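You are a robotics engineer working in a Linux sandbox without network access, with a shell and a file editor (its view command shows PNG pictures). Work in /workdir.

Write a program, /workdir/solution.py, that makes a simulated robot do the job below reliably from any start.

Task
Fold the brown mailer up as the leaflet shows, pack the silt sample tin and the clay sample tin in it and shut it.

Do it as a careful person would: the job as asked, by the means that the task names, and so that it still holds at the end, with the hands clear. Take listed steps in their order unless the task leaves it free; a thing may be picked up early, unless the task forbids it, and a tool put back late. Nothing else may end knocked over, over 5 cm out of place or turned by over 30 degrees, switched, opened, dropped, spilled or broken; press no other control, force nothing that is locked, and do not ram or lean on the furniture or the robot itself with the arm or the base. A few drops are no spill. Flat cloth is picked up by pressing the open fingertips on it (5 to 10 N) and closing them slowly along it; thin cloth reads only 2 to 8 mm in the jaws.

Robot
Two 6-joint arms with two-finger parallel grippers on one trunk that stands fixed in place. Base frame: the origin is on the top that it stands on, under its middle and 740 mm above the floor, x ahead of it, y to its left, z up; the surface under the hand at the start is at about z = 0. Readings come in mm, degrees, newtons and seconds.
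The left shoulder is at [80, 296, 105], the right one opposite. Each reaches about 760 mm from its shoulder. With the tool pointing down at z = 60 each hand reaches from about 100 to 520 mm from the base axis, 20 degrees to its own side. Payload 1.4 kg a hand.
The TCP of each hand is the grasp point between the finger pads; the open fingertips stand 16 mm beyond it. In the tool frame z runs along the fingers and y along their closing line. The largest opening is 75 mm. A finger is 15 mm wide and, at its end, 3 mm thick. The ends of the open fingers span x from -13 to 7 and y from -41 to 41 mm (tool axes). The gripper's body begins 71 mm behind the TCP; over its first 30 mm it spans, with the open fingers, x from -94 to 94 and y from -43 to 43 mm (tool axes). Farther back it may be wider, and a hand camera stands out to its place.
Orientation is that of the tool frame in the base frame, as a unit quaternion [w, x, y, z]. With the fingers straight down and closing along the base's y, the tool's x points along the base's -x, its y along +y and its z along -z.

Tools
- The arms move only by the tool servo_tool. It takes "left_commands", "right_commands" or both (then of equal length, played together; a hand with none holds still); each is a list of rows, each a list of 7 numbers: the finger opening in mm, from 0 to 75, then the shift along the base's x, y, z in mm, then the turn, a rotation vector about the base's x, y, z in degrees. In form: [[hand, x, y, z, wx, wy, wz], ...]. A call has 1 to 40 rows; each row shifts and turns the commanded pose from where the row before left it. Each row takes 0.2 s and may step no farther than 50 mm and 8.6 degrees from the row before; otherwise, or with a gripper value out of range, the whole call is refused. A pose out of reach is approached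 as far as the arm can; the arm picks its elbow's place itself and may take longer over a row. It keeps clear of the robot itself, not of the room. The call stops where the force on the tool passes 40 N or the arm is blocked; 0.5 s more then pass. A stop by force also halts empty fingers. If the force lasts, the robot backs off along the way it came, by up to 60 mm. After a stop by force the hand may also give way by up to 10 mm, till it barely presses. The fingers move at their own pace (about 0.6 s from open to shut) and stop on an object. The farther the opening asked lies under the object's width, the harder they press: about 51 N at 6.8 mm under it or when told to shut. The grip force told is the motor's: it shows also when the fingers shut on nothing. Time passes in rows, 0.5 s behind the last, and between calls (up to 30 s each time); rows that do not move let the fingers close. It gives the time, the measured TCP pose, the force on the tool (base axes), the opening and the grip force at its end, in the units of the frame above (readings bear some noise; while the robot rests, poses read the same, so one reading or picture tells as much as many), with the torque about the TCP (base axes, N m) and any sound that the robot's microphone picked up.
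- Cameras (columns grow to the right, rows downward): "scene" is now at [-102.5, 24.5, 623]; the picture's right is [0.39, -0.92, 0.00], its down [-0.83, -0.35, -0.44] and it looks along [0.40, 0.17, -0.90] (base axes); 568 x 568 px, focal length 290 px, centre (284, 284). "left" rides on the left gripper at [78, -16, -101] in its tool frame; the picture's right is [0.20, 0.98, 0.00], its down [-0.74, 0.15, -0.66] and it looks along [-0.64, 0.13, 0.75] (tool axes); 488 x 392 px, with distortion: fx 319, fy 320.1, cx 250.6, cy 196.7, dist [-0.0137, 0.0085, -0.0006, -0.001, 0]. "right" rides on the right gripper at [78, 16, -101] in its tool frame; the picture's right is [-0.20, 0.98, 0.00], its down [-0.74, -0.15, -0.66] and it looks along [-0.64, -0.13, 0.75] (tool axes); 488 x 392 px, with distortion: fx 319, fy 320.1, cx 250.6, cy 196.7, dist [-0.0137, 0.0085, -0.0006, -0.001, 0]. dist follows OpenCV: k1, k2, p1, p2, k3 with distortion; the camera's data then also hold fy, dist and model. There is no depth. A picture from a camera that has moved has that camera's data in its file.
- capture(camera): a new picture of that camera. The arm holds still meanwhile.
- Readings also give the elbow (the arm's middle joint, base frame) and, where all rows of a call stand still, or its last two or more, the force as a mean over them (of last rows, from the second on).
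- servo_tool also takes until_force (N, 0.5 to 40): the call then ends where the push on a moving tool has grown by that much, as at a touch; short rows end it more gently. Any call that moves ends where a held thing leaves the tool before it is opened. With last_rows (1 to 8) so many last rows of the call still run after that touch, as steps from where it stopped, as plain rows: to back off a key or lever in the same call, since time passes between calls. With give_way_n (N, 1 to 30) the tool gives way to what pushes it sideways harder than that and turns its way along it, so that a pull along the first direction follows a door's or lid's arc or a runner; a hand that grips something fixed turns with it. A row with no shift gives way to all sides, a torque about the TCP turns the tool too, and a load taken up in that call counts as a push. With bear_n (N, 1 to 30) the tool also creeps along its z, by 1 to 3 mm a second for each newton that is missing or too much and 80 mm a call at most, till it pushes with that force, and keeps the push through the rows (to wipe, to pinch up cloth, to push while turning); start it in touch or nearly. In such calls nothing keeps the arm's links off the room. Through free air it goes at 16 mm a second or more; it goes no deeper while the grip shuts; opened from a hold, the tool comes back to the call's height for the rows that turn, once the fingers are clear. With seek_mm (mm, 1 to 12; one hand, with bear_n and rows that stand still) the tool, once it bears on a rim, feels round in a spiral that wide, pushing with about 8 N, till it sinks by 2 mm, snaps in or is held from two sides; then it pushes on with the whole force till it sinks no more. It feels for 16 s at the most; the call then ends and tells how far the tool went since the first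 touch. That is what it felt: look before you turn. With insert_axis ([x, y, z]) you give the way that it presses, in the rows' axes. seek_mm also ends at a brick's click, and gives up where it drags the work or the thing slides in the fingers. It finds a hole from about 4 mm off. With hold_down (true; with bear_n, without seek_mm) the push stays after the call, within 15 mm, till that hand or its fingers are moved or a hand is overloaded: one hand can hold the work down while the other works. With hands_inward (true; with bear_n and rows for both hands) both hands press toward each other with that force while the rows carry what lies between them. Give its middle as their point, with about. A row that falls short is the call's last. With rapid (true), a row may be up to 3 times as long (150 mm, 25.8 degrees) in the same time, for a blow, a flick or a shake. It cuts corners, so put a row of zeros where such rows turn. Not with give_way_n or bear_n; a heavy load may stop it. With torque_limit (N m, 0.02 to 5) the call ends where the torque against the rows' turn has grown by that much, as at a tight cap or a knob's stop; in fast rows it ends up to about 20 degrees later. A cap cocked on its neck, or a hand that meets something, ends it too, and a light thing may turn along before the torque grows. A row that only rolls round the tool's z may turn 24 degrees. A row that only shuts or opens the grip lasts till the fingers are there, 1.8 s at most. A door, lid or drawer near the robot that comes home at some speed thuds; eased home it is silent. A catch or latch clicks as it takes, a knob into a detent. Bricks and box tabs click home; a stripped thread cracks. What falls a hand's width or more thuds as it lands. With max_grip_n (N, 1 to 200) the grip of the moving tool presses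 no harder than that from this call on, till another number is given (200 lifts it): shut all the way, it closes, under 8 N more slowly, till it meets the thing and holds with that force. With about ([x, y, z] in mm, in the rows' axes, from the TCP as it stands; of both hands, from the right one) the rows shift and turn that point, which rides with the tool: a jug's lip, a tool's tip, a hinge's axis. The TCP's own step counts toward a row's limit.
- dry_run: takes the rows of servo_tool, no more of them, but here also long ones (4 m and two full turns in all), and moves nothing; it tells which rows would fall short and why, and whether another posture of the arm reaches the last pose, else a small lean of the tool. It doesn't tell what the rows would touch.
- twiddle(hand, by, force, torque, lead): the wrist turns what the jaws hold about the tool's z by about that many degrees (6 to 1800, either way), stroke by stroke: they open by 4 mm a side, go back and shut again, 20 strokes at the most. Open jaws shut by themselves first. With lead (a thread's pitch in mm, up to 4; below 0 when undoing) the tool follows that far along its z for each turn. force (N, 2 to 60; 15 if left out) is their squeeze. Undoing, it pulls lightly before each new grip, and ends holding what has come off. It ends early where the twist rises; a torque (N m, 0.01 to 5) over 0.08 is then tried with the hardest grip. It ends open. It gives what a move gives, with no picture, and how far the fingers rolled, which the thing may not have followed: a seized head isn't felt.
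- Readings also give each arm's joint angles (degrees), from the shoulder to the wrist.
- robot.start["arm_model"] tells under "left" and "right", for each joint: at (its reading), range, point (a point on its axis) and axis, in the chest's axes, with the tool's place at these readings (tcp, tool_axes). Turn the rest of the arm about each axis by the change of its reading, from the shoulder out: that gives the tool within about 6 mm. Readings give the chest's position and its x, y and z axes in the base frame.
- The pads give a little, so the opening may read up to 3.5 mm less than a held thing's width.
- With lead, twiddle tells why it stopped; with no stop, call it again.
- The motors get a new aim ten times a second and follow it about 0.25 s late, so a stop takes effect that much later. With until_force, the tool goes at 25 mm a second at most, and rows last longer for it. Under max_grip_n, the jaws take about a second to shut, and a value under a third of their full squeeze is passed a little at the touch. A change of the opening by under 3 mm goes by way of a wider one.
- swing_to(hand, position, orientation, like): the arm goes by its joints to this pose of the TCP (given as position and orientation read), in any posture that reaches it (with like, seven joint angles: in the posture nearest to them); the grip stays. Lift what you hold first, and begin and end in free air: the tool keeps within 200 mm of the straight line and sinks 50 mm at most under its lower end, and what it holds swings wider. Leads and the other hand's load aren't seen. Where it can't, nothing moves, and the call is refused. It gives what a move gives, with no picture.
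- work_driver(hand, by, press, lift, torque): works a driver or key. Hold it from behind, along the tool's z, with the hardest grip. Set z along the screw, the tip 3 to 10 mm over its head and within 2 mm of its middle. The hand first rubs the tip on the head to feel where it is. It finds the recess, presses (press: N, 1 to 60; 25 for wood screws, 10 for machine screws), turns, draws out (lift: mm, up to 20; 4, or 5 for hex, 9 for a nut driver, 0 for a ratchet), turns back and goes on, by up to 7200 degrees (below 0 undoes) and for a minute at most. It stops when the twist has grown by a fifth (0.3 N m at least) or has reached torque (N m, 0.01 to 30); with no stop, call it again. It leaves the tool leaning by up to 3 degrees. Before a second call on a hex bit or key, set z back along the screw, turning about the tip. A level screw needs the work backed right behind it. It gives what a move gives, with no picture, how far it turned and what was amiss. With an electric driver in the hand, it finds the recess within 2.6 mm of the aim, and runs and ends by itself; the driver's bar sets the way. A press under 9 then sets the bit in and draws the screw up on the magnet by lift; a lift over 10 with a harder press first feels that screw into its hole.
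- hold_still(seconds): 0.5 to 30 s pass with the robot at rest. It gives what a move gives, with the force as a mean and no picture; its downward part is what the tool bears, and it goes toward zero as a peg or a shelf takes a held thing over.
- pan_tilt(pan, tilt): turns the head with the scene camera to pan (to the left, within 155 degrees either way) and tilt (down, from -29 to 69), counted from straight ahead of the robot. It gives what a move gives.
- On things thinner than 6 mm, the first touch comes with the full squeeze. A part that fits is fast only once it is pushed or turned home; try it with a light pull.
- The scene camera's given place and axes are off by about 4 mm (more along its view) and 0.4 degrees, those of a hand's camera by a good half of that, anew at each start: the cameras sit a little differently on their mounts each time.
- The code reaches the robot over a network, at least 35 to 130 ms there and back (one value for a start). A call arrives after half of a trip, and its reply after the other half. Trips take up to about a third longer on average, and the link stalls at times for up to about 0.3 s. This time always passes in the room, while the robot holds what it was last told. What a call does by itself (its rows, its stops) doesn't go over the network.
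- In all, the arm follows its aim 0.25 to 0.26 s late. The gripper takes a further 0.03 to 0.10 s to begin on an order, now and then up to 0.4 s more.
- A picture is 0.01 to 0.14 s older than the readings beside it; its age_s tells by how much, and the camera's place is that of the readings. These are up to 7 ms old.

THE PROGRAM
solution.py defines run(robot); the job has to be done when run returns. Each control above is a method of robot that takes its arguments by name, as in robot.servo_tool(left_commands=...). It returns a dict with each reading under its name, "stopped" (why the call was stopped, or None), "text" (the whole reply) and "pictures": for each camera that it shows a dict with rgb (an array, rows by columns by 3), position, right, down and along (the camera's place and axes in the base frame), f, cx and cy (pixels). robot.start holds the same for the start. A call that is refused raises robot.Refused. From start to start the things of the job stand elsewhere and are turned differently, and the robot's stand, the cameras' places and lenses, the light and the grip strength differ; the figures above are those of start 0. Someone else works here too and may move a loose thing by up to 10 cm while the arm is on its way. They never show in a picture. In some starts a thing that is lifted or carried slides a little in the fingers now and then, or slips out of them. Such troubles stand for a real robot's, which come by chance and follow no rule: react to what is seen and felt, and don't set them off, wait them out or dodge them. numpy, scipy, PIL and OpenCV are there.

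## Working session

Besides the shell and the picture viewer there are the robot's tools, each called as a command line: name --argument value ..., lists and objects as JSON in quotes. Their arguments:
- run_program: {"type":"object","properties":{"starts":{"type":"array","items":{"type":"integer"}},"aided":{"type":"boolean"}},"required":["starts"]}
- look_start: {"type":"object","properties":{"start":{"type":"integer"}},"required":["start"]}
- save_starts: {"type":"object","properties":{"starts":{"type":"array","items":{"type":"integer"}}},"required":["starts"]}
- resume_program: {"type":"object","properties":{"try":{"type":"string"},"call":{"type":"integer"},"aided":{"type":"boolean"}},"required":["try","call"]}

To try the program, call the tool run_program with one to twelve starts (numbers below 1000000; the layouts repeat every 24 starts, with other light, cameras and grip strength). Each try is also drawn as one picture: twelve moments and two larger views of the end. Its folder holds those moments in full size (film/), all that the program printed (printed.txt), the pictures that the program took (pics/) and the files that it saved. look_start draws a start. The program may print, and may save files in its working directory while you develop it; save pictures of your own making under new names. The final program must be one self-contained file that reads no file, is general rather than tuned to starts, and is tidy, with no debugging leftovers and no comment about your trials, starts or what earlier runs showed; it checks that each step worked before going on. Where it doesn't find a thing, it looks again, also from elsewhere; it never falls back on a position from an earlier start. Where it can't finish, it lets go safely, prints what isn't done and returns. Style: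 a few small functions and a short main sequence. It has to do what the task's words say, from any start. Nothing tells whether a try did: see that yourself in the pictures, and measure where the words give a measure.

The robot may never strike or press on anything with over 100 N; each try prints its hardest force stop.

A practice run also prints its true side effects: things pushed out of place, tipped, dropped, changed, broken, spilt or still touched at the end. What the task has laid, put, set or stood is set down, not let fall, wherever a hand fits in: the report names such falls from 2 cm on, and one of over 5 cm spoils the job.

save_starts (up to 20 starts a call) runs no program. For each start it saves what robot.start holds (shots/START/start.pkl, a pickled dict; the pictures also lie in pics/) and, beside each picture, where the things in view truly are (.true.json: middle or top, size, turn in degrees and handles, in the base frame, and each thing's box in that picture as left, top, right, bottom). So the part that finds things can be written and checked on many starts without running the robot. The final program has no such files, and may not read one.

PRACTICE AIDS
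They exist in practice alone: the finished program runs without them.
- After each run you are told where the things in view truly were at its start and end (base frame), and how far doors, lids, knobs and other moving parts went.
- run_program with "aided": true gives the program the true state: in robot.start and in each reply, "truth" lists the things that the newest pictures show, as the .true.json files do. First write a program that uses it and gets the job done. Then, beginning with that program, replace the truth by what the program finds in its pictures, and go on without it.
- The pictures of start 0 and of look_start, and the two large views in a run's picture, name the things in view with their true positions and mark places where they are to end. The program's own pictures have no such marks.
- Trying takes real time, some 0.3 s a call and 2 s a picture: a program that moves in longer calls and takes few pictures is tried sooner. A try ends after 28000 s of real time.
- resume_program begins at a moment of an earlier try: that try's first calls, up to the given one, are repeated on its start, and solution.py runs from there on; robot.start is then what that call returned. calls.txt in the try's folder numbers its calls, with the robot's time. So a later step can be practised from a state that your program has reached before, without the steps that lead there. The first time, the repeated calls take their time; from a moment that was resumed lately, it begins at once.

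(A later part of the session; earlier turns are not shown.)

View /tmp/m.png

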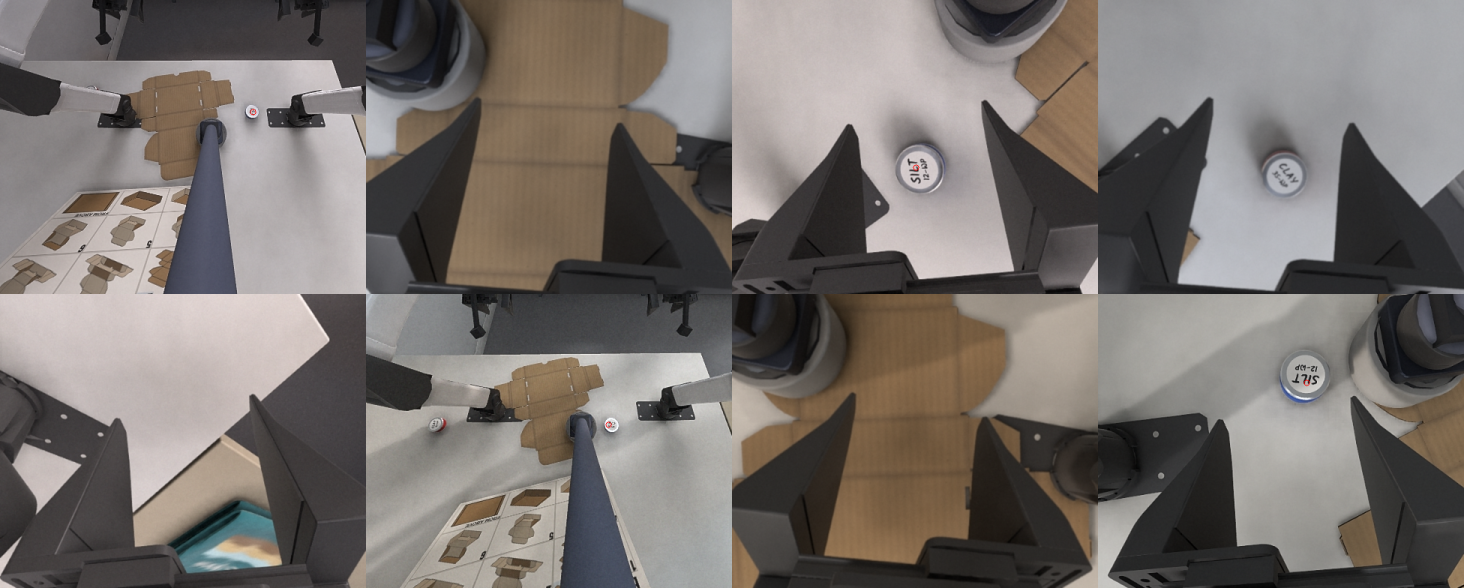

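```bash
cd /workdir; wc -l src/*.py; cat src/a_*.py src/b_*.py
```

```text
  205 src/a_geometry.py
  105 src/b_things.py
  253 src/c_vision.py
  214 src/d_rig.py
  198 src/e_room.py
  369 src/f_blank.py
  197 src/g_strokes.py
  262 src/h_steps.py
 1803 total
"""Folds the brown mailer as its leaflet shows, packs the two sample tins in it and shuts it.

Units are mm, degrees and newtons. The mailer's own frame has its origin under the middle of the base panel, u towards
the right side wall, v towards the lid and z up. Strokes are written in that frame for the right hand and are
mirrored for the left.
"""
import re
from contextlib import suppress
from dataclasses import dataclass, replace

import cv2
import numpy as np
from scipy.ndimage import distance_transform_edt, map_coordinates
from scipy.optimize import least_squares
from scipy.sparse.csgraph import dijkstra
from scipy.spatial.transform import Rotation

X, Y, Z = np.eye(3)
SIDE = {'left': 1, 'right': -1}
OTHER = {'left': 'right', 'right': 'left'}


class Trouble(Exception):
    """A step did not work."""


class NoWay(Trouble):
    """An arm cannot get to a place, and has not moved."""


# ---------------------------------------------------------------- geometry

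def vec(*values):
    return np.array(values, float)


def norm(v):
    return np.linalg.norm(v, axis=-1)


def heading(degrees):
    a = np.radians(degrees)
    return np.stack([np.cos(a), np.sin(a), 0 * a], -1)


def bearing(v):
    return np.degrees(np.arctan2(v[..., 1], v[..., 0]))


def wrap(degrees):
    return (degrees + 180) % 360 - 180


def rot(axis, degrees):
    a, k = np.radians(degrees)[..., None, None], np.cross(np.eye(3), axis)
    return np.eye(3) + np.sin(a) * k + (1 - np.cos(a)) * (k @ k)


def from_rotvec(degrees):
    return Rotation.from_rotvec(degrees, degrees=True).as_matrix()


def to_rotvec(R):
    return Rotation.from_matrix(R).as_rotvec(degrees=True)


def apply(R, v):
    return (R @ v[..., None])[..., 0]


def aim(azimuth, lean, roll):
    """Tool axes with the wrist leaning towards the azimuth; the camera is at azimuth + roll."""
    return rot(Z, azimuth) @ rot(Y, lean) @ rot(Z, roll) @ np.diag([1., -1, -1])


@dataclass
class Frame:
    p: np.ndarray
    R: np.ndarray

    def out(self, points):
        return points @ self.R.T + self.p

    def into(self, points):
        return (points - self.p) @ self.R

    def __matmul__(self, inner):
        return Frame(self.out(inner.p), self.R @ inner.R)

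    def inverse(self):
        return Frame(-self.p @ self.R, self.R.T)


def nudged(values):
    """The frame of a shift and a rotation vector."""
    return Frame(values[:3], from_rotvec(values[3:6]))


# ---------------------------------------------------------------- the arms' shape

LINKS = np.array([(20, 0, 41), (0, 0, 264), (-60, 0, 245), (0, 0, 73.5), (0, 0, 0), (44.2, 0, 166.5)])
LIMITS = np.array([(-148, -88, 28, -88, 2, -118), (173, 118, 175, 88, 178, 118)], float)
STIFFNESS = vec(250, 330, 330, 17, 17, 9)  # of the joints, N m per radian
MASSES = ((1, (0, 0, 132), 1.4), (2, (-30, 0, 122), 1.0), (3, (0, 0, 37), .45), (5, (0, 0, 20), .4),
          (5, (10, 0, 90), .7))
TIP = vec(1, 0, 14.2)  # between the fingertips, from the TCP

# Balls that cover the robot: link (6: from the TCP), middle as on the left arm, radius.
BALLS = np.array(
    [(0, 0, 0, 0, 45), (0, 12, 0, 38, 54)] + [(1, 0, 0, z, 38) for z in (50, 100, 150, 200)] + [(1, 0, 0, 264, 50)]
    + [(2, -50, 0, 10, 42)] + [(2, -60, 0, z, 33) for z in (60, 110, 160, 205)]
    + [(3, 0, 0, 0, 47), (3, -20, 0, 36, 37), (3, -66, 0, 72, 46), (4, 0, 0, -8, 32), (4, 0, 0, 30, 30)]
    + [(6, -44, 0, -102, 30)] + [(6, x, y, -72, 17) for x in (-80, -45, -10) for y in (-28, 0, 28)]
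    + [(6, 85, -17, -109, 19), (6, 55, -13, -108, 11), (6, 30, -10, -108, 11), (6, 5, -8, -108, 11)], float)
FINGER_BALLS = np.array([(1, 1, 11, 6), (-3, 2, 1, 9), (-3, 4, -14, 10), (-19, 4, -13, 9), (-5, 7, -33, 12),
                         (-28, 7, -31, 12), (-7, 11, -51, 14), (-42, 11, -49, 14)], float)
BALL_LINK = np.r_[BALLS[:, 0], [6] * 2 * len(FINGER_BALLS)].astype(int)
BALL_RADIUS = np.r_[BALLS[:, 4], FINGER_BALLS[:, 3], FINGER_BALLS[:, 3]]
STAND = np.array([(-9, 0, 28, 56), (-14, 0, 84, 41)] + [(8 - z * .27, 0, z, 27) for z in range(125, 600, 35)]
                 + [(58, y, 12, 46) for y in (-370, -230, 230, 370)], float)


def arm_base(hand):
    return vec(60, 300 * SIDE[hand], 0)


def chain(hand, q):
    """Places of the six joints and the TCP, the links' axes and the joints' axes, for any array of postures."""
    s, q = SIDE[hand], np.asarray(q, float) - [0, 0, 0, 0, 90, 0]
    local = np.array([-s * Z, Y, Y, Y, -s * X, -s * Z])
    R = [rot(local[0], q[..., 0])]
    for j in range(1, 6):
        R.append(R[-1] @ rot(local[j], q[..., j]))
    R = np.stack(R, -3)
    steps = apply(R, LINKS)
    points = arm_base(hand) + 64 * Z + np.cumsum(np.insert(steps, 0, 0, axis=-2), -2)
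    return points, R, apply(R, local)


def tool_frame(hand, q):
    points, R, _ = chain(hand, q)
    return Frame(points[..., 6, :], R[..., 5, :, :])


def posture(hand, p, R):
    """Joint angles that put the TCP at p with axes R."""
    s, upper, fore = SIDE[hand], norm(LINKS[1]), norm(LINKS[2])
    wrist = p - R @ LINKS[5] - arm_base(hand)
    yaw = bearing(wrist)
    R = rot(Z, -yaw) @ R
    bend = np.degrees(np.arcsin(np.clip(-R[..., 1, 2], -1, 1)))
    pitch = (np.degrees(np.arctan2(R[..., 0, 2], R[..., 2, 2])) + 45) % 360 - 45
    roll = bearing((rot(X, -bend) @ rot(Y, -pitch) @ R)[..., 0])
    r = norm(wrist[..., :2]) - 20 - 73.5 * np.sin(np.radians(pitch))
    z = wrist[..., 2] - 105 - 73.5 * np.cos(np.radians(pitch))
    stretch = (r * r + z * z - upper ** 2 - fore ** 2) / (2 * upper * fore)
    knee = np.arccos(np.clip(stretch, -1, 1))
    shoulder = np.degrees(np.arctan2(r, z) - np.arctan2(fore * np.sin(knee), upper + fore * np.cos(knee)))
    elbow = np.degrees(knee + np.arctan2(60, 245))
    return np.stack([-s * yaw, shoulder, elbow, pitch - shoulder - elbow, 90 - s * bend, -s * roll], -1)


def spare(q):
    """How many degrees the joints keep from their limits, and from bringing the wrist over the arm's base."""
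    out = np.sin(np.radians(np.cumsum(q[..., 1:4], -1) - [0, 13.8, 0])) @ [264, 252, 73.5] + 20
    return np.minimum(np.minimum(q - LIMITS[0], LIMITS[1] - q).min(-1), (out - 45) / 4)


def ball_centres(hand, q, gap):
    points, R, _ = chain(hand, q)
    finger = FINGER_BALLS[:, :3] + Y * gap / 2
    local = np.r_[BALLS[:, 1:4], finger, finger * [1, -1, 1]] * [1, SIDE[hand], 1]
    return points[..., BALL_LINK, :] + apply(R[..., np.minimum(BALL_LINK, 5), :, :], local)


def weight_torques(hand, q):
    points, R, axes = chain(hand, q)
    torques = np.zeros(np.shape(q))
    for link, middle, mass in MASSES:
        lever = (points[..., link, :] + R[..., link, :, :] @ middle)[..., None, :] - points[..., :6, :]
        torques += (np.cross(lever, -Z * mass * 9.81e-3) * axes).sum(-1) * (np.arange(6) <= link)
    return torques


# An arm's errors: joint offsets (6), sag per N m (4), shift and tilt of its base (5), its camera's mount (6).
ARM_ERROR_MEAN = np.r_[[0] * 6, .1, .1, .6, .6, [0] * 11]
ARM_ERROR_SPREAD = np.r_[[3] * 6, .1, .1, .3, .5, 8, 8, 8, 1, 1, 2, 2, 2, .3, .3, .3]
ARM_HEIGHT_ERROR = np.eye(21)[12]
HEAD_ERROR_SPREAD = vec(3, 3, 5, .4, .4, .4)


def joint_errors(hand, q, errors):
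    return errors[:6] + np.r_[0, errors[6:10], 0] * weight_torques(hand, q)


def stand_error(hand, errors):
    return nudged(np.r_[arm_base(hand) + errors[10:13], errors[13:15], 0]) @ Frame(-arm_base(hand), np.eye(3))


def true_tool(hand, reading, errors):
    """Where the tool truly is when it reads so."""
    q = posture(hand, reading.p, reading.R)
    return stand_error(hand, errors) @ tool_frame(hand, q + joint_errors(hand, q, errors))


# ---------------------------------------------------------------- the things' shapes

CARD = 3
TIN_RADIUS, TIN_HEIGHT = 23.5, 23
LEAFLET_LEAN = 26.8
SHEET = Frame(vec(0, 0, 0), rot(X, 90 - LEAFLET_LEAN))  # the printed face, from the middle of its foot


def cut_out():
    """The panels: parent, a point of the crease, the bearing from the crease outwards, outline."""
    def box(u0, u1, v0, v1):
        return [(u0, v0), (u1, v0), (u1, v1), (u0, v1)]
    flap = [(72, 213.6), (72, 236), (69, 250), (62, 258), (52, 262)]
    ear = [(85, 56), (130, 56), (133, 60), (133, 90), (109, 105), (85, 106.5)]
    wing = [(77, 109.5), (85, 112), (95, 119), (108, 134), (120, 152), (120, 186), (77, 205)]
    panels = {'base': (None, (0, 0), 0, box(-88.3, 88.3, -54, 54)),
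              'front': ('base', (0, -54), -90, box(-85, 85, -108.5, -54)),
              'back': ('base', (0, 54), 90, box(-85, 85, 54, 108.9)),
              'lid': ('back', (0, 108.9), 90, box(-77, 77, 108.9, 213.6)),
              'flap': ('lid', (0, 213.6), 90, flap + [(-u, v) for u, v in flap[::-1]])}
    for hand, s in SIDE.items():
        for name, parent, u, outline in (
                ('front ear', 'front', 85, np.multiply(ear, [1, -1])), ('back ear', 'back', 85, ear),
                ('wing', 'lid', 77, wing), ('wall', 'base', 88.3, box(88.3, 143.3, -54.3, 54.3)),
                ('rim', f'{hand} wall', 143.3, box(143.3, 150.2, -50.5, 50.5)),
                ('lining', f'{hand} rim', 150.2, [(150.2, -50.5), (202, -48), (202, 48), (150.2, 50.5)])):
            panels[f'{hand} {name}'] = (parent, (-s * u, 0), 90 + 90 * s, np.multiply(outline, [-s, 1]))
    return {name: (parent, vec(*crease, CARD / 2), np.cross(heading(out), Z), np.insert(vec(*outline), 2, 0, axis=1))
            for name, (parent, crease, out, outline) in panels.items()}


PANELS = cut_out()


def edge_samples(step=4):
    """Points along all the panels' edges, the edges' directions there, and the panels' numbers."""
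    rows = []
    for number, (*_, outline) in enumerate(PANELS.values()):
        for a, b in zip(outline, np.roll(outline, -1, 0)):
            n = round(norm(b - a) / step)
            rows += [(*(a + (b - a) * (k + .5) / n), *((b - a) / norm(b - a)), number) for k in range(n)]
    rows = np.array(rows)
    return rows[:, :3], rows[:, 3:6], rows[:, 6].astype(int)


EDGE_POINT, EDGE_ALONG, EDGE_PANEL = edge_samples()


def pose_misses(poses, goal):
    return np.stack([poses[..., 0] - goal[0], poses[..., 1] - goal[1], wrap(poses[..., 2] - goal[2])], -1)


class Mailer:
    """The mailer in one state: x, y, z, pitch, roll, yaw and each panel's angle at its crease; 0 if left out."""

    def __init__(self, state):
        self.state = state
        self.frame = Frame(vec(self['x'], self['y'], self['z']),
                           rot(Z, self['yaw']) @ rot(X, self['pitch']) @ rot(Y, self['roll']))
        self.pose, self.panels = vec(self['x'], self['y'], self['yaw']), {}
        for name, (parent, crease, axis, _) in PANELS.items():
            R = rot(axis, self[name])
            self.panels[name] = self.panels.get(parent, self.frame) @ Frame(crease - R @ crease, R)

    def __getitem__(self, name):
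        return self.state.get(name, 0.)

    def but(self, changes):
        return Mailer({**self.state, **changes})

    def at(self, pose):
        return self.but(dict(zip(('x', 'y', 'yaw'), pose)))

    def misses(self, pose):
        return pose_misses(self.pose, pose)

    def is_near(self, pose, slack):
        return (np.abs(self.misses(pose)) < slack).all()

    def place(self, points, panels):
        """Where points of the flat blank are now."""
        frames = self.panels.values()
        return apply(np.array([f.R for f in frames])[panels], points) + np.array([f.p for f in frames])[panels]

    def solids(self):
        """The corners of each panel's two faces."""
        return [self.panels[name].out(np.array([outline, outline + Z * CARD])) for name, (*_, outline) in PANELS.items()]

    def distance(self, points):
        return np.min([box_distance(self.panels[name].into(points), outline.min(0), outline.max(0) + Z * CARD)
                       for name, (*_, outline) in PANELS.items()], 0)


def box_distance(points, low, high):
    return norm(points - np.clip(points, low, high))


def leaflet_distance(leaflet, points):
    """From the wedge that holds the sheet and its prop."""
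    local = leaflet.into(points)
    beyond = np.stack([np.abs(local[..., 0]) - 210, local[..., 1] - 193, local[..., 2] - 265,
                       SHEET.into(local)[..., 2]], -1)
    return np.where(beyond.max(-1) > 0, norm(np.maximum(beyond, 0)), beyond.max(-1))
```

```bash
cd /workdir; cat src/c_*.py src/d_*.py
```

```text
# ---------------------------------------------------------------- pictures

class Picture:
    """A white-balanced, undistorted picture, its camera's frame and which of its pixels show more than the robot."""

    def __init__(self, data):
        self.K = np.array([(data['f'], 0, data['cx']), (0, data.get('fy', data['f']), data['cy']), (0, 0, 1)])
        self.camera = Frame(vec(*data['position']), np.column_stack([data[k] for k in ('right', 'down', 'along')]))
        rgb = data['rgb'].astype(np.float32)
        if 'dist' in data:
            rgb = cv2.undistort(rgb, self.K, np.array(data['dist']))
        smooth = cv2.blur(rgb, (5, 5)).reshape(-1, 3)
        pale = smooth[smooth.max(1) < 252]
        pale = pale[pale[:, 2] >= np.percentile(pale[:, 2], 90)]
        self.rgb = rgb = cv2.GaussianBlur(rgb, (0, 0), .7) / np.median(pale, 0)
        self.warmth = rgb[..., 0] - rgb[..., 2]
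        self.brown = np.clip((self.warmth / (rgb.sum(2) + .15) - .075) * 25, -1, 1)
        self.clear = cv2.erode((rgb.sum(2) > 0).astype(np.float32), np.ones((5, 5)), borderValue=0)

    def project(self, points, camera=None):
        local = (camera or self.camera).into(points) @ self.K.T
        return local[..., :2] / np.maximum(local[..., 2:], 1)

    def rays(self, pixels):
        rays = np.insert(pixels, 2, 1, axis=-1) @ (self.camera.R @ np.linalg.inv(self.K)).T
        return rays / norm(rays)[..., None]

    def on_plane(self, pixels, z):
        rays = self.rays(pixels)
        return self.camera.p + rays * (z - self.camera.p[2]) / np.minimum(rays[..., 2:], -1e-3)

    @staticmethod
    def sample(layer, pixels):
        return map_coordinates(layer, [pixels[..., 1], pixels[..., 0]], order=1)

    def hide(self, balls, leaflet=None, step=4):
        """Marks what lies behind these balls or on the leaflet as not seen."""
        height, width = self.clear.shape
        rays = self.rays(np.dstack(np.meshgrid(np.arange(1.5, width, step), np.arange(1.5, height, step))))
        offsets = balls[:, :3] - self.camera.p
        apart = norm(offsets) > balls[:, 3] + 15
        hidden = (rays @ offsets[apart].T > np.sqrt(norm(offsets[apart]) ** 2 - balls[apart, 3] ** 2)).any(2)
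        if leaflet:
            sheet = leaflet @ SHEET
            eye, towards = sheet.into(self.camera.p), rays @ sheet.R
            depth = -eye[2] / np.where(np.abs(towards[..., 2]) < 1e-6, 1e-6, towards[..., 2])
            spot = eye + towards * depth[..., None]
            hidden |= (depth > 0) & (np.abs(spot[..., 0]) < 205) & (np.abs(spot[..., 1] - 150) < 148)
        self.clear *= cv2.resize((~hidden).astype(np.float32), (width, height), interpolation=cv2.INTER_NEAREST)


def silhouette(shape, faces):
    """Fills panels given as the pixels of their two faces."""
    mask = np.zeros(shape, np.uint8)
    for corners in faces:
        cv2.fillConvexPoly(mask, cv2.convexHull(np.round(corners.reshape(-1, 2) * 8).astype(np.int32)), 1, shift=3)
    return mask.astype(np.float32)


def agreement(picture, mailer):
    """How many more pixels within the mailer's silhouette are brown than not, and how many are seen."""
    seen = silhouette(picture.clear.shape, [picture.project(s) for s in mailer.solids()]) * picture.clear
    return (seen * picture.brown).sum(), seen.sum()


def search_pose(picture, mailer, reach, turns, cell=3):
    """The mailer shifted by up to reach and turned by one of the turns so that it covers the brown best."""
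    size, pad = 300 // cell, reach // cell
    steps = np.arange(-size - pad, size + pad + 1) * cell
    ground = mailer.frame.p * [1, 1, 0] + np.dstack([*np.meshgrid(steps, steps), np.full((len(steps),) * 2, CARD)])
    evidence = picture.sample(picture.brown * picture.clear, picture.project(ground))
    best = None
    for turn in turns:
        shadows = [picture.on_plane(picture.project(s), CARD) - mailer.frame.p
                   for s in mailer.but({'yaw': mailer['yaw'] + turn}).solids()]
        inside = silhouette((2 * size + 1,) * 2, [s[..., :2] / cell + size for s in shadows])
        template = 1.7 * inside - .7 * cv2.dilate(inside, np.ones((15, 15)))
        _, score, _, (i, j) = cv2.minMaxLoc(cv2.matchTemplate(evidence, template, cv2.TM_CCORR))
        if best is None or score > best[0]:
            best = score, {'x': mailer['x'] + (i - pad) * cell, 'y': mailer['y'] + (j - pad) * cell,
                           'yaw': wrap(mailer['yaw'] + turn)}
    return mailer.but(best[1])


def search_angle(picture, mailer, name, angles):
    """The mailer with this panel at the angle that agrees best; a tie goes to the angle that was expected."""
    tried = [mailer.but({name: angle}) for angle in (mailer[name], *angles)]
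    return max(tried, key=lambda m: agreement(picture, m)[0] - .3 * abs(m[name] - mailer[name]))


@dataclass
class Edges:
    """Points of the blank's outline, and the places and directions in which a picture shows them."""
    points: np.ndarray
    panels: np.ndarray
    pixels: np.ndarray
    normals: np.ndarray
    expected: int

    def misses(self, picture, mailer, camera=None):
        return ((picture.project(mailer.place(self.points, self.panels), camera) - self.pixels) * self.normals).sum(1)


def outline_samples(picture, mailer):
    """The edge points on the silhouette: their numbers, places in the blank, pixels and outward normals."""
    under, over, ahead = (mailer.place(EDGE_POINT + d, EDGE_PANEL) for d in (0, Z * CARD, EDGE_ALONG))
    raised = under[:, 2] > 10
    under, over, ahead = map(picture.project, (under, over, ahead))
    normals = (ahead - under) @ [(0, 1), (-1, 0)] / (norm(ahead - under)[:, None] + 1e-9)
    mask = silhouette(picture.clear.shape, [picture.project(s) for s in mailer.solids()])
    middle, beside = (under + over) / 2, normals * (2.5 + norm(over - under)[:, None] / 2)
    sides = picture.sample(mask, middle - beside) - picture.sample(mask, middle + beside)
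    normals *= np.sign(sides)[:, None]
    # Near the table a cut edge lies in shade, so there the brown ends with the face that is turned to the camera.
    facing = np.array([frame.into(picture.camera.p)[2] > 0 for frame in mailer.panels.values()])[EDGE_PANEL]
    top = np.where(raised, ((over - under) * normals).sum(1) > 0, facing)[:, None]
    outer = np.abs(sides) > .7
    return EDGE_PANEL[outer], (EDGE_POINT + top * Z * CARD)[outer], np.where(top, over, under)[outer], normals[outer]


def match_edges(picture, mailer, width):
    """Looks across the silhouette's outline, by width pixels each way, for the step from brown to not brown."""
    panels, points, pixels, normals = outline_samples(picture, mailer)
    steps = np.arange(-width - 1, width + 1.1, .5)
    across = pixels[:, None] + normals[:, None] * steps[:, None]
    in_view = picture.sample(picture.clear, across).min(1) > .5
    warmth = picture.sample(picture.warmth, across)
    drop = warmth[:, :-4] - warmth[:, 4:]
    row, k = np.arange(len(drop)), drop[:, 1:-1].argmax(1) + 1
    before, peak, after = drop[row, k - 1], drop[row, k], drop[row, k + 1]
    offset = steps[k + 2] + .5 * np.clip(.5 * (before - after) / np.minimum(before - 2 * peak + after, -1e-6), -1, 1)
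    pixels = pixels + normals * offset[:, None]
    beyond = 2 + CARD * picture.K[0, 0] / norm(mailer.frame.p - picture.camera.p)
    found = in_view & (peak > .03) & (picture.sample(picture.brown, pixels + normals * beyond) < 0)
    found &= picture.sample(picture.brown, pixels - normals * 2.5) > 0
    return Edges(points[found], panels[found], pixels[found], normals[found], in_view.sum())


def fit_outline(picture, mailer, spreads, widths):
    """Adjusts the named parts of the mailer's state, each trusted to its spread, to the outline in the picture.

    Gives the mailer, its edges and the share of the outline in view that was found where it should be."""
    def varied(x):
        return mailer.but({name: mailer[name] + spread * k for (name, spread), k in zip(spreads.items(), x)})

    def costs(x):
        misses = edges.misses(picture, varied(x)) / scale
        tamed = 2 * np.sqrt(1 + misses ** 2) - 2 if width > 4 else np.log1p(misses ** 2)
        return np.r_[scale * np.sign(misses) * np.sqrt(tamed), x]
    x = np.zeros(len(spreads))
    for width in widths:
        edges, scale = match_edges(picture, varied(x), width), max(.6, width / 6)
        x = least_squares(costs, x, max_nfev=12).x
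    fitted = varied(x)
    return fitted, edges, (np.abs(edges.misses(picture, fitted)) < 1.5).sum() / max(edges.expected, 30)


def find_leaflet(picture):
    """The leaflet's frame, from its three by three drawings with white between them; None if it is not seen."""
    def spots(columns, rows):
        return SHEET.out(np.array([(a, b, 0.) for a in columns for b in rows]))
    drawn, blank = spots((-150, -110, -20, 20, 110, 150), (58, 138, 218)), spots((-66, 66), (58, 138, 218))
    blank = np.r_[blank, spots((-130, 0, 130), (8, 270)), spots((-165, -35, 95), (168,)), spots((-200, 200), (58, 138))]
    points, weights = np.r_[drawn, blank], np.r_[[1] * len(drawn), [-1] * len(blank)]
    ink = np.clip(picture.warmth / (picture.rgb.sum(2) + .15) / .04 - 1, -1, 1)
    evidence = cv2.GaussianBlur(ink * picture.clear, (0, 0), 1.5)

    def best(middle, shifts, turns):
        feet = middle + np.array([(a, b, 0) for a in shifts for b in shifts])
        found = []
        for turn in turns:
            R = rot(Z, turn)
            scores = picture.sample(evidence, picture.project(feet[:, None] + points @ R.T)) @ weights
            scores[(feet - picture.camera.p) @ R[:, 1] < 0] = 0
            found.append((scores.max(), turn, feet[scores.argmax()]))
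        return max(found, key=lambda f: f[0])
    _, turn, foot = best(vec(100, 0, 0), np.arange(-540, 541, 15), range(0, 360, 6))
    score, turn, foot = best(foot, np.arange(-18, 19, 3), turn + np.arange(-6, 7))
    return Frame(foot, rot(Z, turn)) if score > 15 else None


def find_tin(picture, colour):
    """The foot of the tin with a red or blue band, and whether its whole width is seen; None if it is not seen."""
    r, g, b = np.moveaxis(picture.rgb, 2, 0)
    tint = (np.minimum(r - 2 * g + b, r - b) if colour == 'red' else b - np.maximum(r, g)) / (r + g + b + .3)
    count, patches = cv2.connectedComponents((tint > .055).astype(np.uint8))
    found = []
    for label in range(1, count):
        rows, columns = np.nonzero(patches == label)
        strong = tint[rows, columns] > .4 * tint[rows, columns].max()
        rows, columns = rows[strong], columns[strong]
        if len(rows) < 8 or tint[rows, columns].max() < .08 or picture.clear[rows, columns].mean() < .3:
            continue
        band = picture.on_plane(np.c_[columns, rows], 9) * [1, 1, 0]
        away = heading(bearing(band.mean(0) - picture.camera.p))
        across = band @ np.cross(Z, away)
        foot = band.mean(0) + away * TIN_RADIUS * .75
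        if 20 < np.ptp(across) < 62 and np.ptp(band @ away) < 90 and min(norm(foot - arm_base(h)) for h in SIDE) < 640:
            found.append((tint[rows, columns].max() * np.ptp(across), foot, np.ptp(across) > 36))
    return max(found, key=lambda f: f[0])[1:] if found else None


# ---------------------------------------------------------------- calibration

@dataclass
class Sighting:
    """The flat blank's edges in one picture, with the camera's and tool's frames as they were read."""
    camera: str
    picture: Picture
    camera_read: Frame
    tool_read: Frame
    edges: Edges
    lie: int


def true_camera(camera, camera_read, tool_read, errors):
    if camera not in SIDE:
        return camera_read @ nudged(errors[camera])
    mount = tool_read.inverse() @ camera_read
    return true_tool(camera, tool_read, errors[camera]) @ mount @ nudged(errors[camera][15:])


def blank_edges(picture, mailer):
    """The flat blank's edges in a picture whose camera may be some centimetres and degrees off; None if unsure."""
    mailer = search_pose(picture, mailer, 48, range(-8, 9, 2))
    free = {'x': 30, 'y': 30, 'z': 20, 'pitch': 6, 'roll': 6, 'yaw': 6}
    fitted, edges, share = fit_outline(picture, mailer, free, (18, 12, 8, 5, 3, 3))
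    good = np.abs(edges.misses(picture, fitted)) < 1.5
    if share > .6 and good.sum() > 40:
        return Edges(edges.points[good], edges.panels[good], edges.pixels[good], edges.normals[good], edges.expected)


def calibrate(sightings, lies):
    """The errors of both arms and of the head's camera that explain the sightings of the blank as it lay."""
    def unpack(x):
        errors = {hand: ARM_ERROR_MEAN + ARM_ERROR_SPREAD * part for hand, part in zip(SIDE, x[:42].reshape(2, -1))}
        errors['scene'] = HEAD_ERROR_SPREAD * x[42:48]
        return errors, [lie.but({k: lie[k] + 10 * d for k, d in zip(('x', 'y', 'yaw'), part)})
                        for lie, part in zip(lies, x[48:].reshape(-1, 3))]

    def view_misses(x):
        errors, blanks = unpack(x)
        return [s.edges.misses(s.picture, blanks[s.lie], true_camera(s.camera, s.camera_read, s.tool_read, errors))
                / np.sqrt(len(s.edges.pixels)) for s in sightings]
    x = np.zeros(48 + 3 * len(lies))
    while True:
        x = least_squares(lambda x: np.concatenate([x / 2.5, *view_misses(x)]), x, ftol=1e-3).x
        rms = [norm(misses) for misses in view_misses(x)]
        if max(rms) < 3:
            return unpack(x)
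        del sightings[int(np.argmax(rms))]


# ---------------------------------------------------------------- the robot

@dataclass
class Way:
    """A waypoint: the place between the fingertips, the tool's axes, the opening, the force to push with,
    the length of the steps that lead there and the seconds to stay."""
    tip: np.ndarray
    axes: np.ndarray
    gap: float = 0
    push: tuple = (0, 0, 0)
    step: float = 6
    stay: float = 0

    def placed(self, frame):
        return replace(self, tip=frame.out(self.tip), axes=frame.R @ self.axes, push=frame.R @ self.push)

    def moved(self, shift, **changes):
        return replace(self, tip=self.tip + shift, **changes)

    def of(self, hand):
        """The right hand's waypoint, mirrored if it is for the left."""
        if hand == 'right':
            return self
        flip = np.diag([-1., 1, 1])
        return replace(self, tip=flip @ self.tip, axes=flip @ self.axes * [1, -1, 1], push=flip @ self.push)


def between(start, end, gap, step):
    """Rows (frame, opening) that lead straight from one frame to another."""
    turn = to_rotvec(end.R @ start.R.T)
    count = max(1, int(np.ceil(max(norm(end.p - start.p) / step, norm(turn) / 7))))
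    return [(Frame(start.p + (end.p - start.p) * k, from_rotvec(turn * k) @ start.R), gap)
            for k in np.arange(1, count + 1) / count]


def steps_from(last, rows):
    """Rows (frame, opening) as the shifts and turns that the robot takes."""
    frames = [last] + [frame for frame, _ in rows]
    return [np.r_[gap, b.p - a.p, to_rotvec(b.R @ a.R.T)].tolist() for a, (b, gap) in zip(frames, rows)]


def joint_rows(hand, postures, gap):
    """Rows that lead by the joints from the first of these postures through the others."""
    rows = []
    for start, end in zip(postures, postures[1:]):
        for count in range(1, 200):
            tool = tool_frame(hand, np.linspace(start, end, count + 1))
            turns = to_rotvec(tool.R[1:] @ tool.R[:-1].transpose(0, 2, 1))
            if norm(np.diff(tool.p, axis=0)).max() < 38 and norm(turns).max() < 8.2:
                break
        rows += rows[-1:] + [(Frame(p, R), gap) for p, R in zip(tool.p[1:], tool.R[1:])]
    return rows


class Rig:
    """The robot as it truly stands and moves. Postures are joint angles as they are commanded and read."""

    def __init__(self, robot):
        self.robot, self.reading = robot, robot.start
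        self.errors = {'left': ARM_ERROR_MEAN, 'right': ARM_ERROR_MEAN, 'scene': np.zeros(6)}
        self.sent = {hand: self.read(hand) for hand in SIDE}
        self.gap = dict.fromkeys(SIDE, 75.)
        self.lenses = {hand: Picture(robot.start['pictures'][hand]) for hand in SIDE}
        self.mounts = {hand: self.read(hand).inverse() @ self.lenses[hand].camera for hand in SIDE}
        self.astray = set(SIDE)  # hands whose command is known only from a reading
        self.clicks = 0

    def call(self, name, **arguments):
        reply = getattr(self.robot, name)(**arguments)
        if 'clock' in reply:
            self.reading = reply
        self.clicks += reply['text'].count('click')
        return reply

    def read(self, hand):
        return Frame(vec(*self.reading[f'{hand}_position']),
                     Rotation.from_quat(np.roll(self.reading[f'{hand}_orientation'], -1)).as_matrix())

    def opening(self, hand):
        return self.reading[f'{hand}_finger_gap']

    def q(self, hand):
        return posture(hand, self.sent[hand].p, self.sent[hand].R)

    def here(self, hand):
        """The waypoint at which the hand truly is."""
        tool = true_tool(hand, self.read(hand), self.errors[hand])
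        return Way(tool.out(TIP), tool.R, self.gap[hand])

    def centres(self, hand, q, gap):
        errors = self.errors[hand]
        return stand_error(hand, errors).out(ball_centres(hand, q + joint_errors(hand, q, errors), gap))

    def posture_for(self, hand, tip, axes):
        stand = stand_error(hand, self.errors[hand])
        q = true = posture(hand, stand.into(tip - axes @ TIP), stand.R.T @ axes)
        for _ in range(2):
            q = true - joint_errors(hand, q, self.errors[hand])
        return q

    @staticmethod
    def tip_jacobian(hand, q):
        points, R, axes = chain(hand, q)
        return np.cross(axes, points[6] + R[5] @ TIP - points[:6]) / 1000

    def command(self, hand, way):
        """The frame to send, which lies beyond the waypoint by as much as the joints give under the push."""
        q = self.posture_for(hand, way.tip, way.axes)
        if spare(q) < -2:
            raise Trouble(f'the {hand} hand cannot reach there')
        return tool_frame(hand, q + np.degrees(self.tip_jacobian(hand, q) @ way.push / STIFFNESS))

    def force(self, hand):
        """What the fingertips push with, from how far the joints are behind their commands."""
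        read = self.read(hand)
        q = posture(hand, read.p, read.R)
        return np.linalg.lstsq(self.tip_jacobian(hand, q) / STIFFNESS[:, None], np.radians(self.q(hand) - q),
                               rcond=None)[0]

    def play(self, rows, **options):
        """Sends rows (frame, opening) by hand; a hand with fewer stays at its last. False if a touch ended them."""
        while any(rows.values()):
            count = min(40, max(map(len, rows.values())))
            meant = {hand: (rows.get(hand, []) + (rows.get(hand) or [(self.sent[hand], self.gap[hand])])[-1:] * count)
                     for hand in SIDE}
            commands = {f'{hand}_commands': steps_from(self.sent[hand], meant[hand][:count]) for hand in rows}
            for hand in rows:
                self.sent[hand], self.gap[hand] = meant[hand][count - 1]
            reply = self.call('servo_tool', **commands, **options)
            stop = reply['stopped']
            if not stop and 'as far as the arm can' not in reply['text']:
                rows = {hand: part[count:] for hand, part in rows.items() if part[count:]}
                continue
            for hand in SIDE if stop else rows:
                self.sent[hand] = self.read(hand)
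                self.astray.add(hand)
            if stop and 'held thing' in stop:
                done = int(re.search(r'row (\d+)', stop)[1])
                rows = {hand: between(self.sent[hand], *meant[hand][done - 1], 10) + rows.get(hand, [])[done:]
                        for hand in SIDE}
            elif stop and options:
                return False
            else:
                raise Trouble(stop or 'an arm fell short')
        return True

    def follow(self, hand, ways, **options):
        rows, last = [], self.sent[hand]
        for way in ways:
            frame = self.command(hand, way)
            rows += between(last, frame, way.gap, way.step)
            last = frame
            if way.stay < 2:
                rows += rows[-1:] * round(way.stay / .2)
            else:
                self.play({hand: rows})
                self.call('hold_still', seconds=way.stay)
                rows = []
        return self.play({hand: rows}, **options)

    def first_blocked(self, hand, rows):
        """The posture of the first row that the robot says it would not get to; None if it gets to all."""
        rows = rows[::-(len(rows) // 40 + 1)][::-1]
        text = self.call('dry_run', **{f'{hand}_commands': steps_from(self.sent[hand], rows)})['text']
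        for row in re.findall(r'\(row (\d+)', text):
            frame, _ = rows[int(row) - 1]
            return posture(hand, frame.p, frame.R)

    def realign(self, hand):
        """In free air: makes the command known again."""
        if hand in self.astray:
            frame = self.sent[hand]
            self.call('swing_to', hand=hand, position=frame.p.tolist(), like=self.reading[f'{hand}_joint angles'],
                      orientation=np.roll(Rotation.from_matrix(frame.R).as_quat(), 1).tolist())
            self.astray.remove(hand)

    def land(self, hand, way):
        """Feels for the surface at the waypoint and learns from its height. Gives the shift that takes the waypoint onto it."""
        way = replace(way, push=(0, 0, 0))
        above = way.moved(Z * 7, step=15)
        self.follow(hand, [above])
        drift = (above.tip - self.here(hand).tip) * [.7, .7, 0]
        along = way.axes[:, 2]
        for depth in (4.5, 7.5, 10.5, 13.5):
            self.follow(hand, [way.moved(drift + along * depth, step=3)])
            push = self.force(hand) @ along
            if push > 6:
                high = self.here(hand).tip[2] - way.tip[2] - .06 * push * along[2]
                self.errors[hand] = self.errors[hand] - high / 2 * ARM_HEIGHT_ERROR
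                return drift + Z * high / 2
        self.follow(hand, [way.moved(Z * 45, step=15)])
        raise Trouble('no surface is felt under the fingertips')

    def pin(self, hand, way):
        """Presses the fingertips on the card with the waypoint's force."""
        way = way.moved(self.land(hand, way))
        for _ in range(3):
            self.follow(hand, [way])
            missing = self.force(hand)[2] - way.push[2]
            if missing < 3:
                return
            way = replace(way, tip=np.r_[self.here(hand).tip[:2], way.tip[2] - missing / 3])

    def picture(self, camera, leaflet=None, data=None):
        """A picture with the camera's true frame, and the frame that was read."""
        picture = Picture(data or self.call('capture', camera=camera)['pictures'][camera])
        read = picture.camera
        picture.camera = true_camera(camera, read, camera in SIDE and self.read(camera), self.errors)
        arms = [np.c_[self.centres(hand, posture(hand, self.read(hand).p, self.read(hand).R), self.opening(hand)),
                      BALL_RADIUS * 1.1 + 4] for hand in SIDE]
        picture.hide(np.concatenate([*arms, STAND]), leaflet)
        return picture, read
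```

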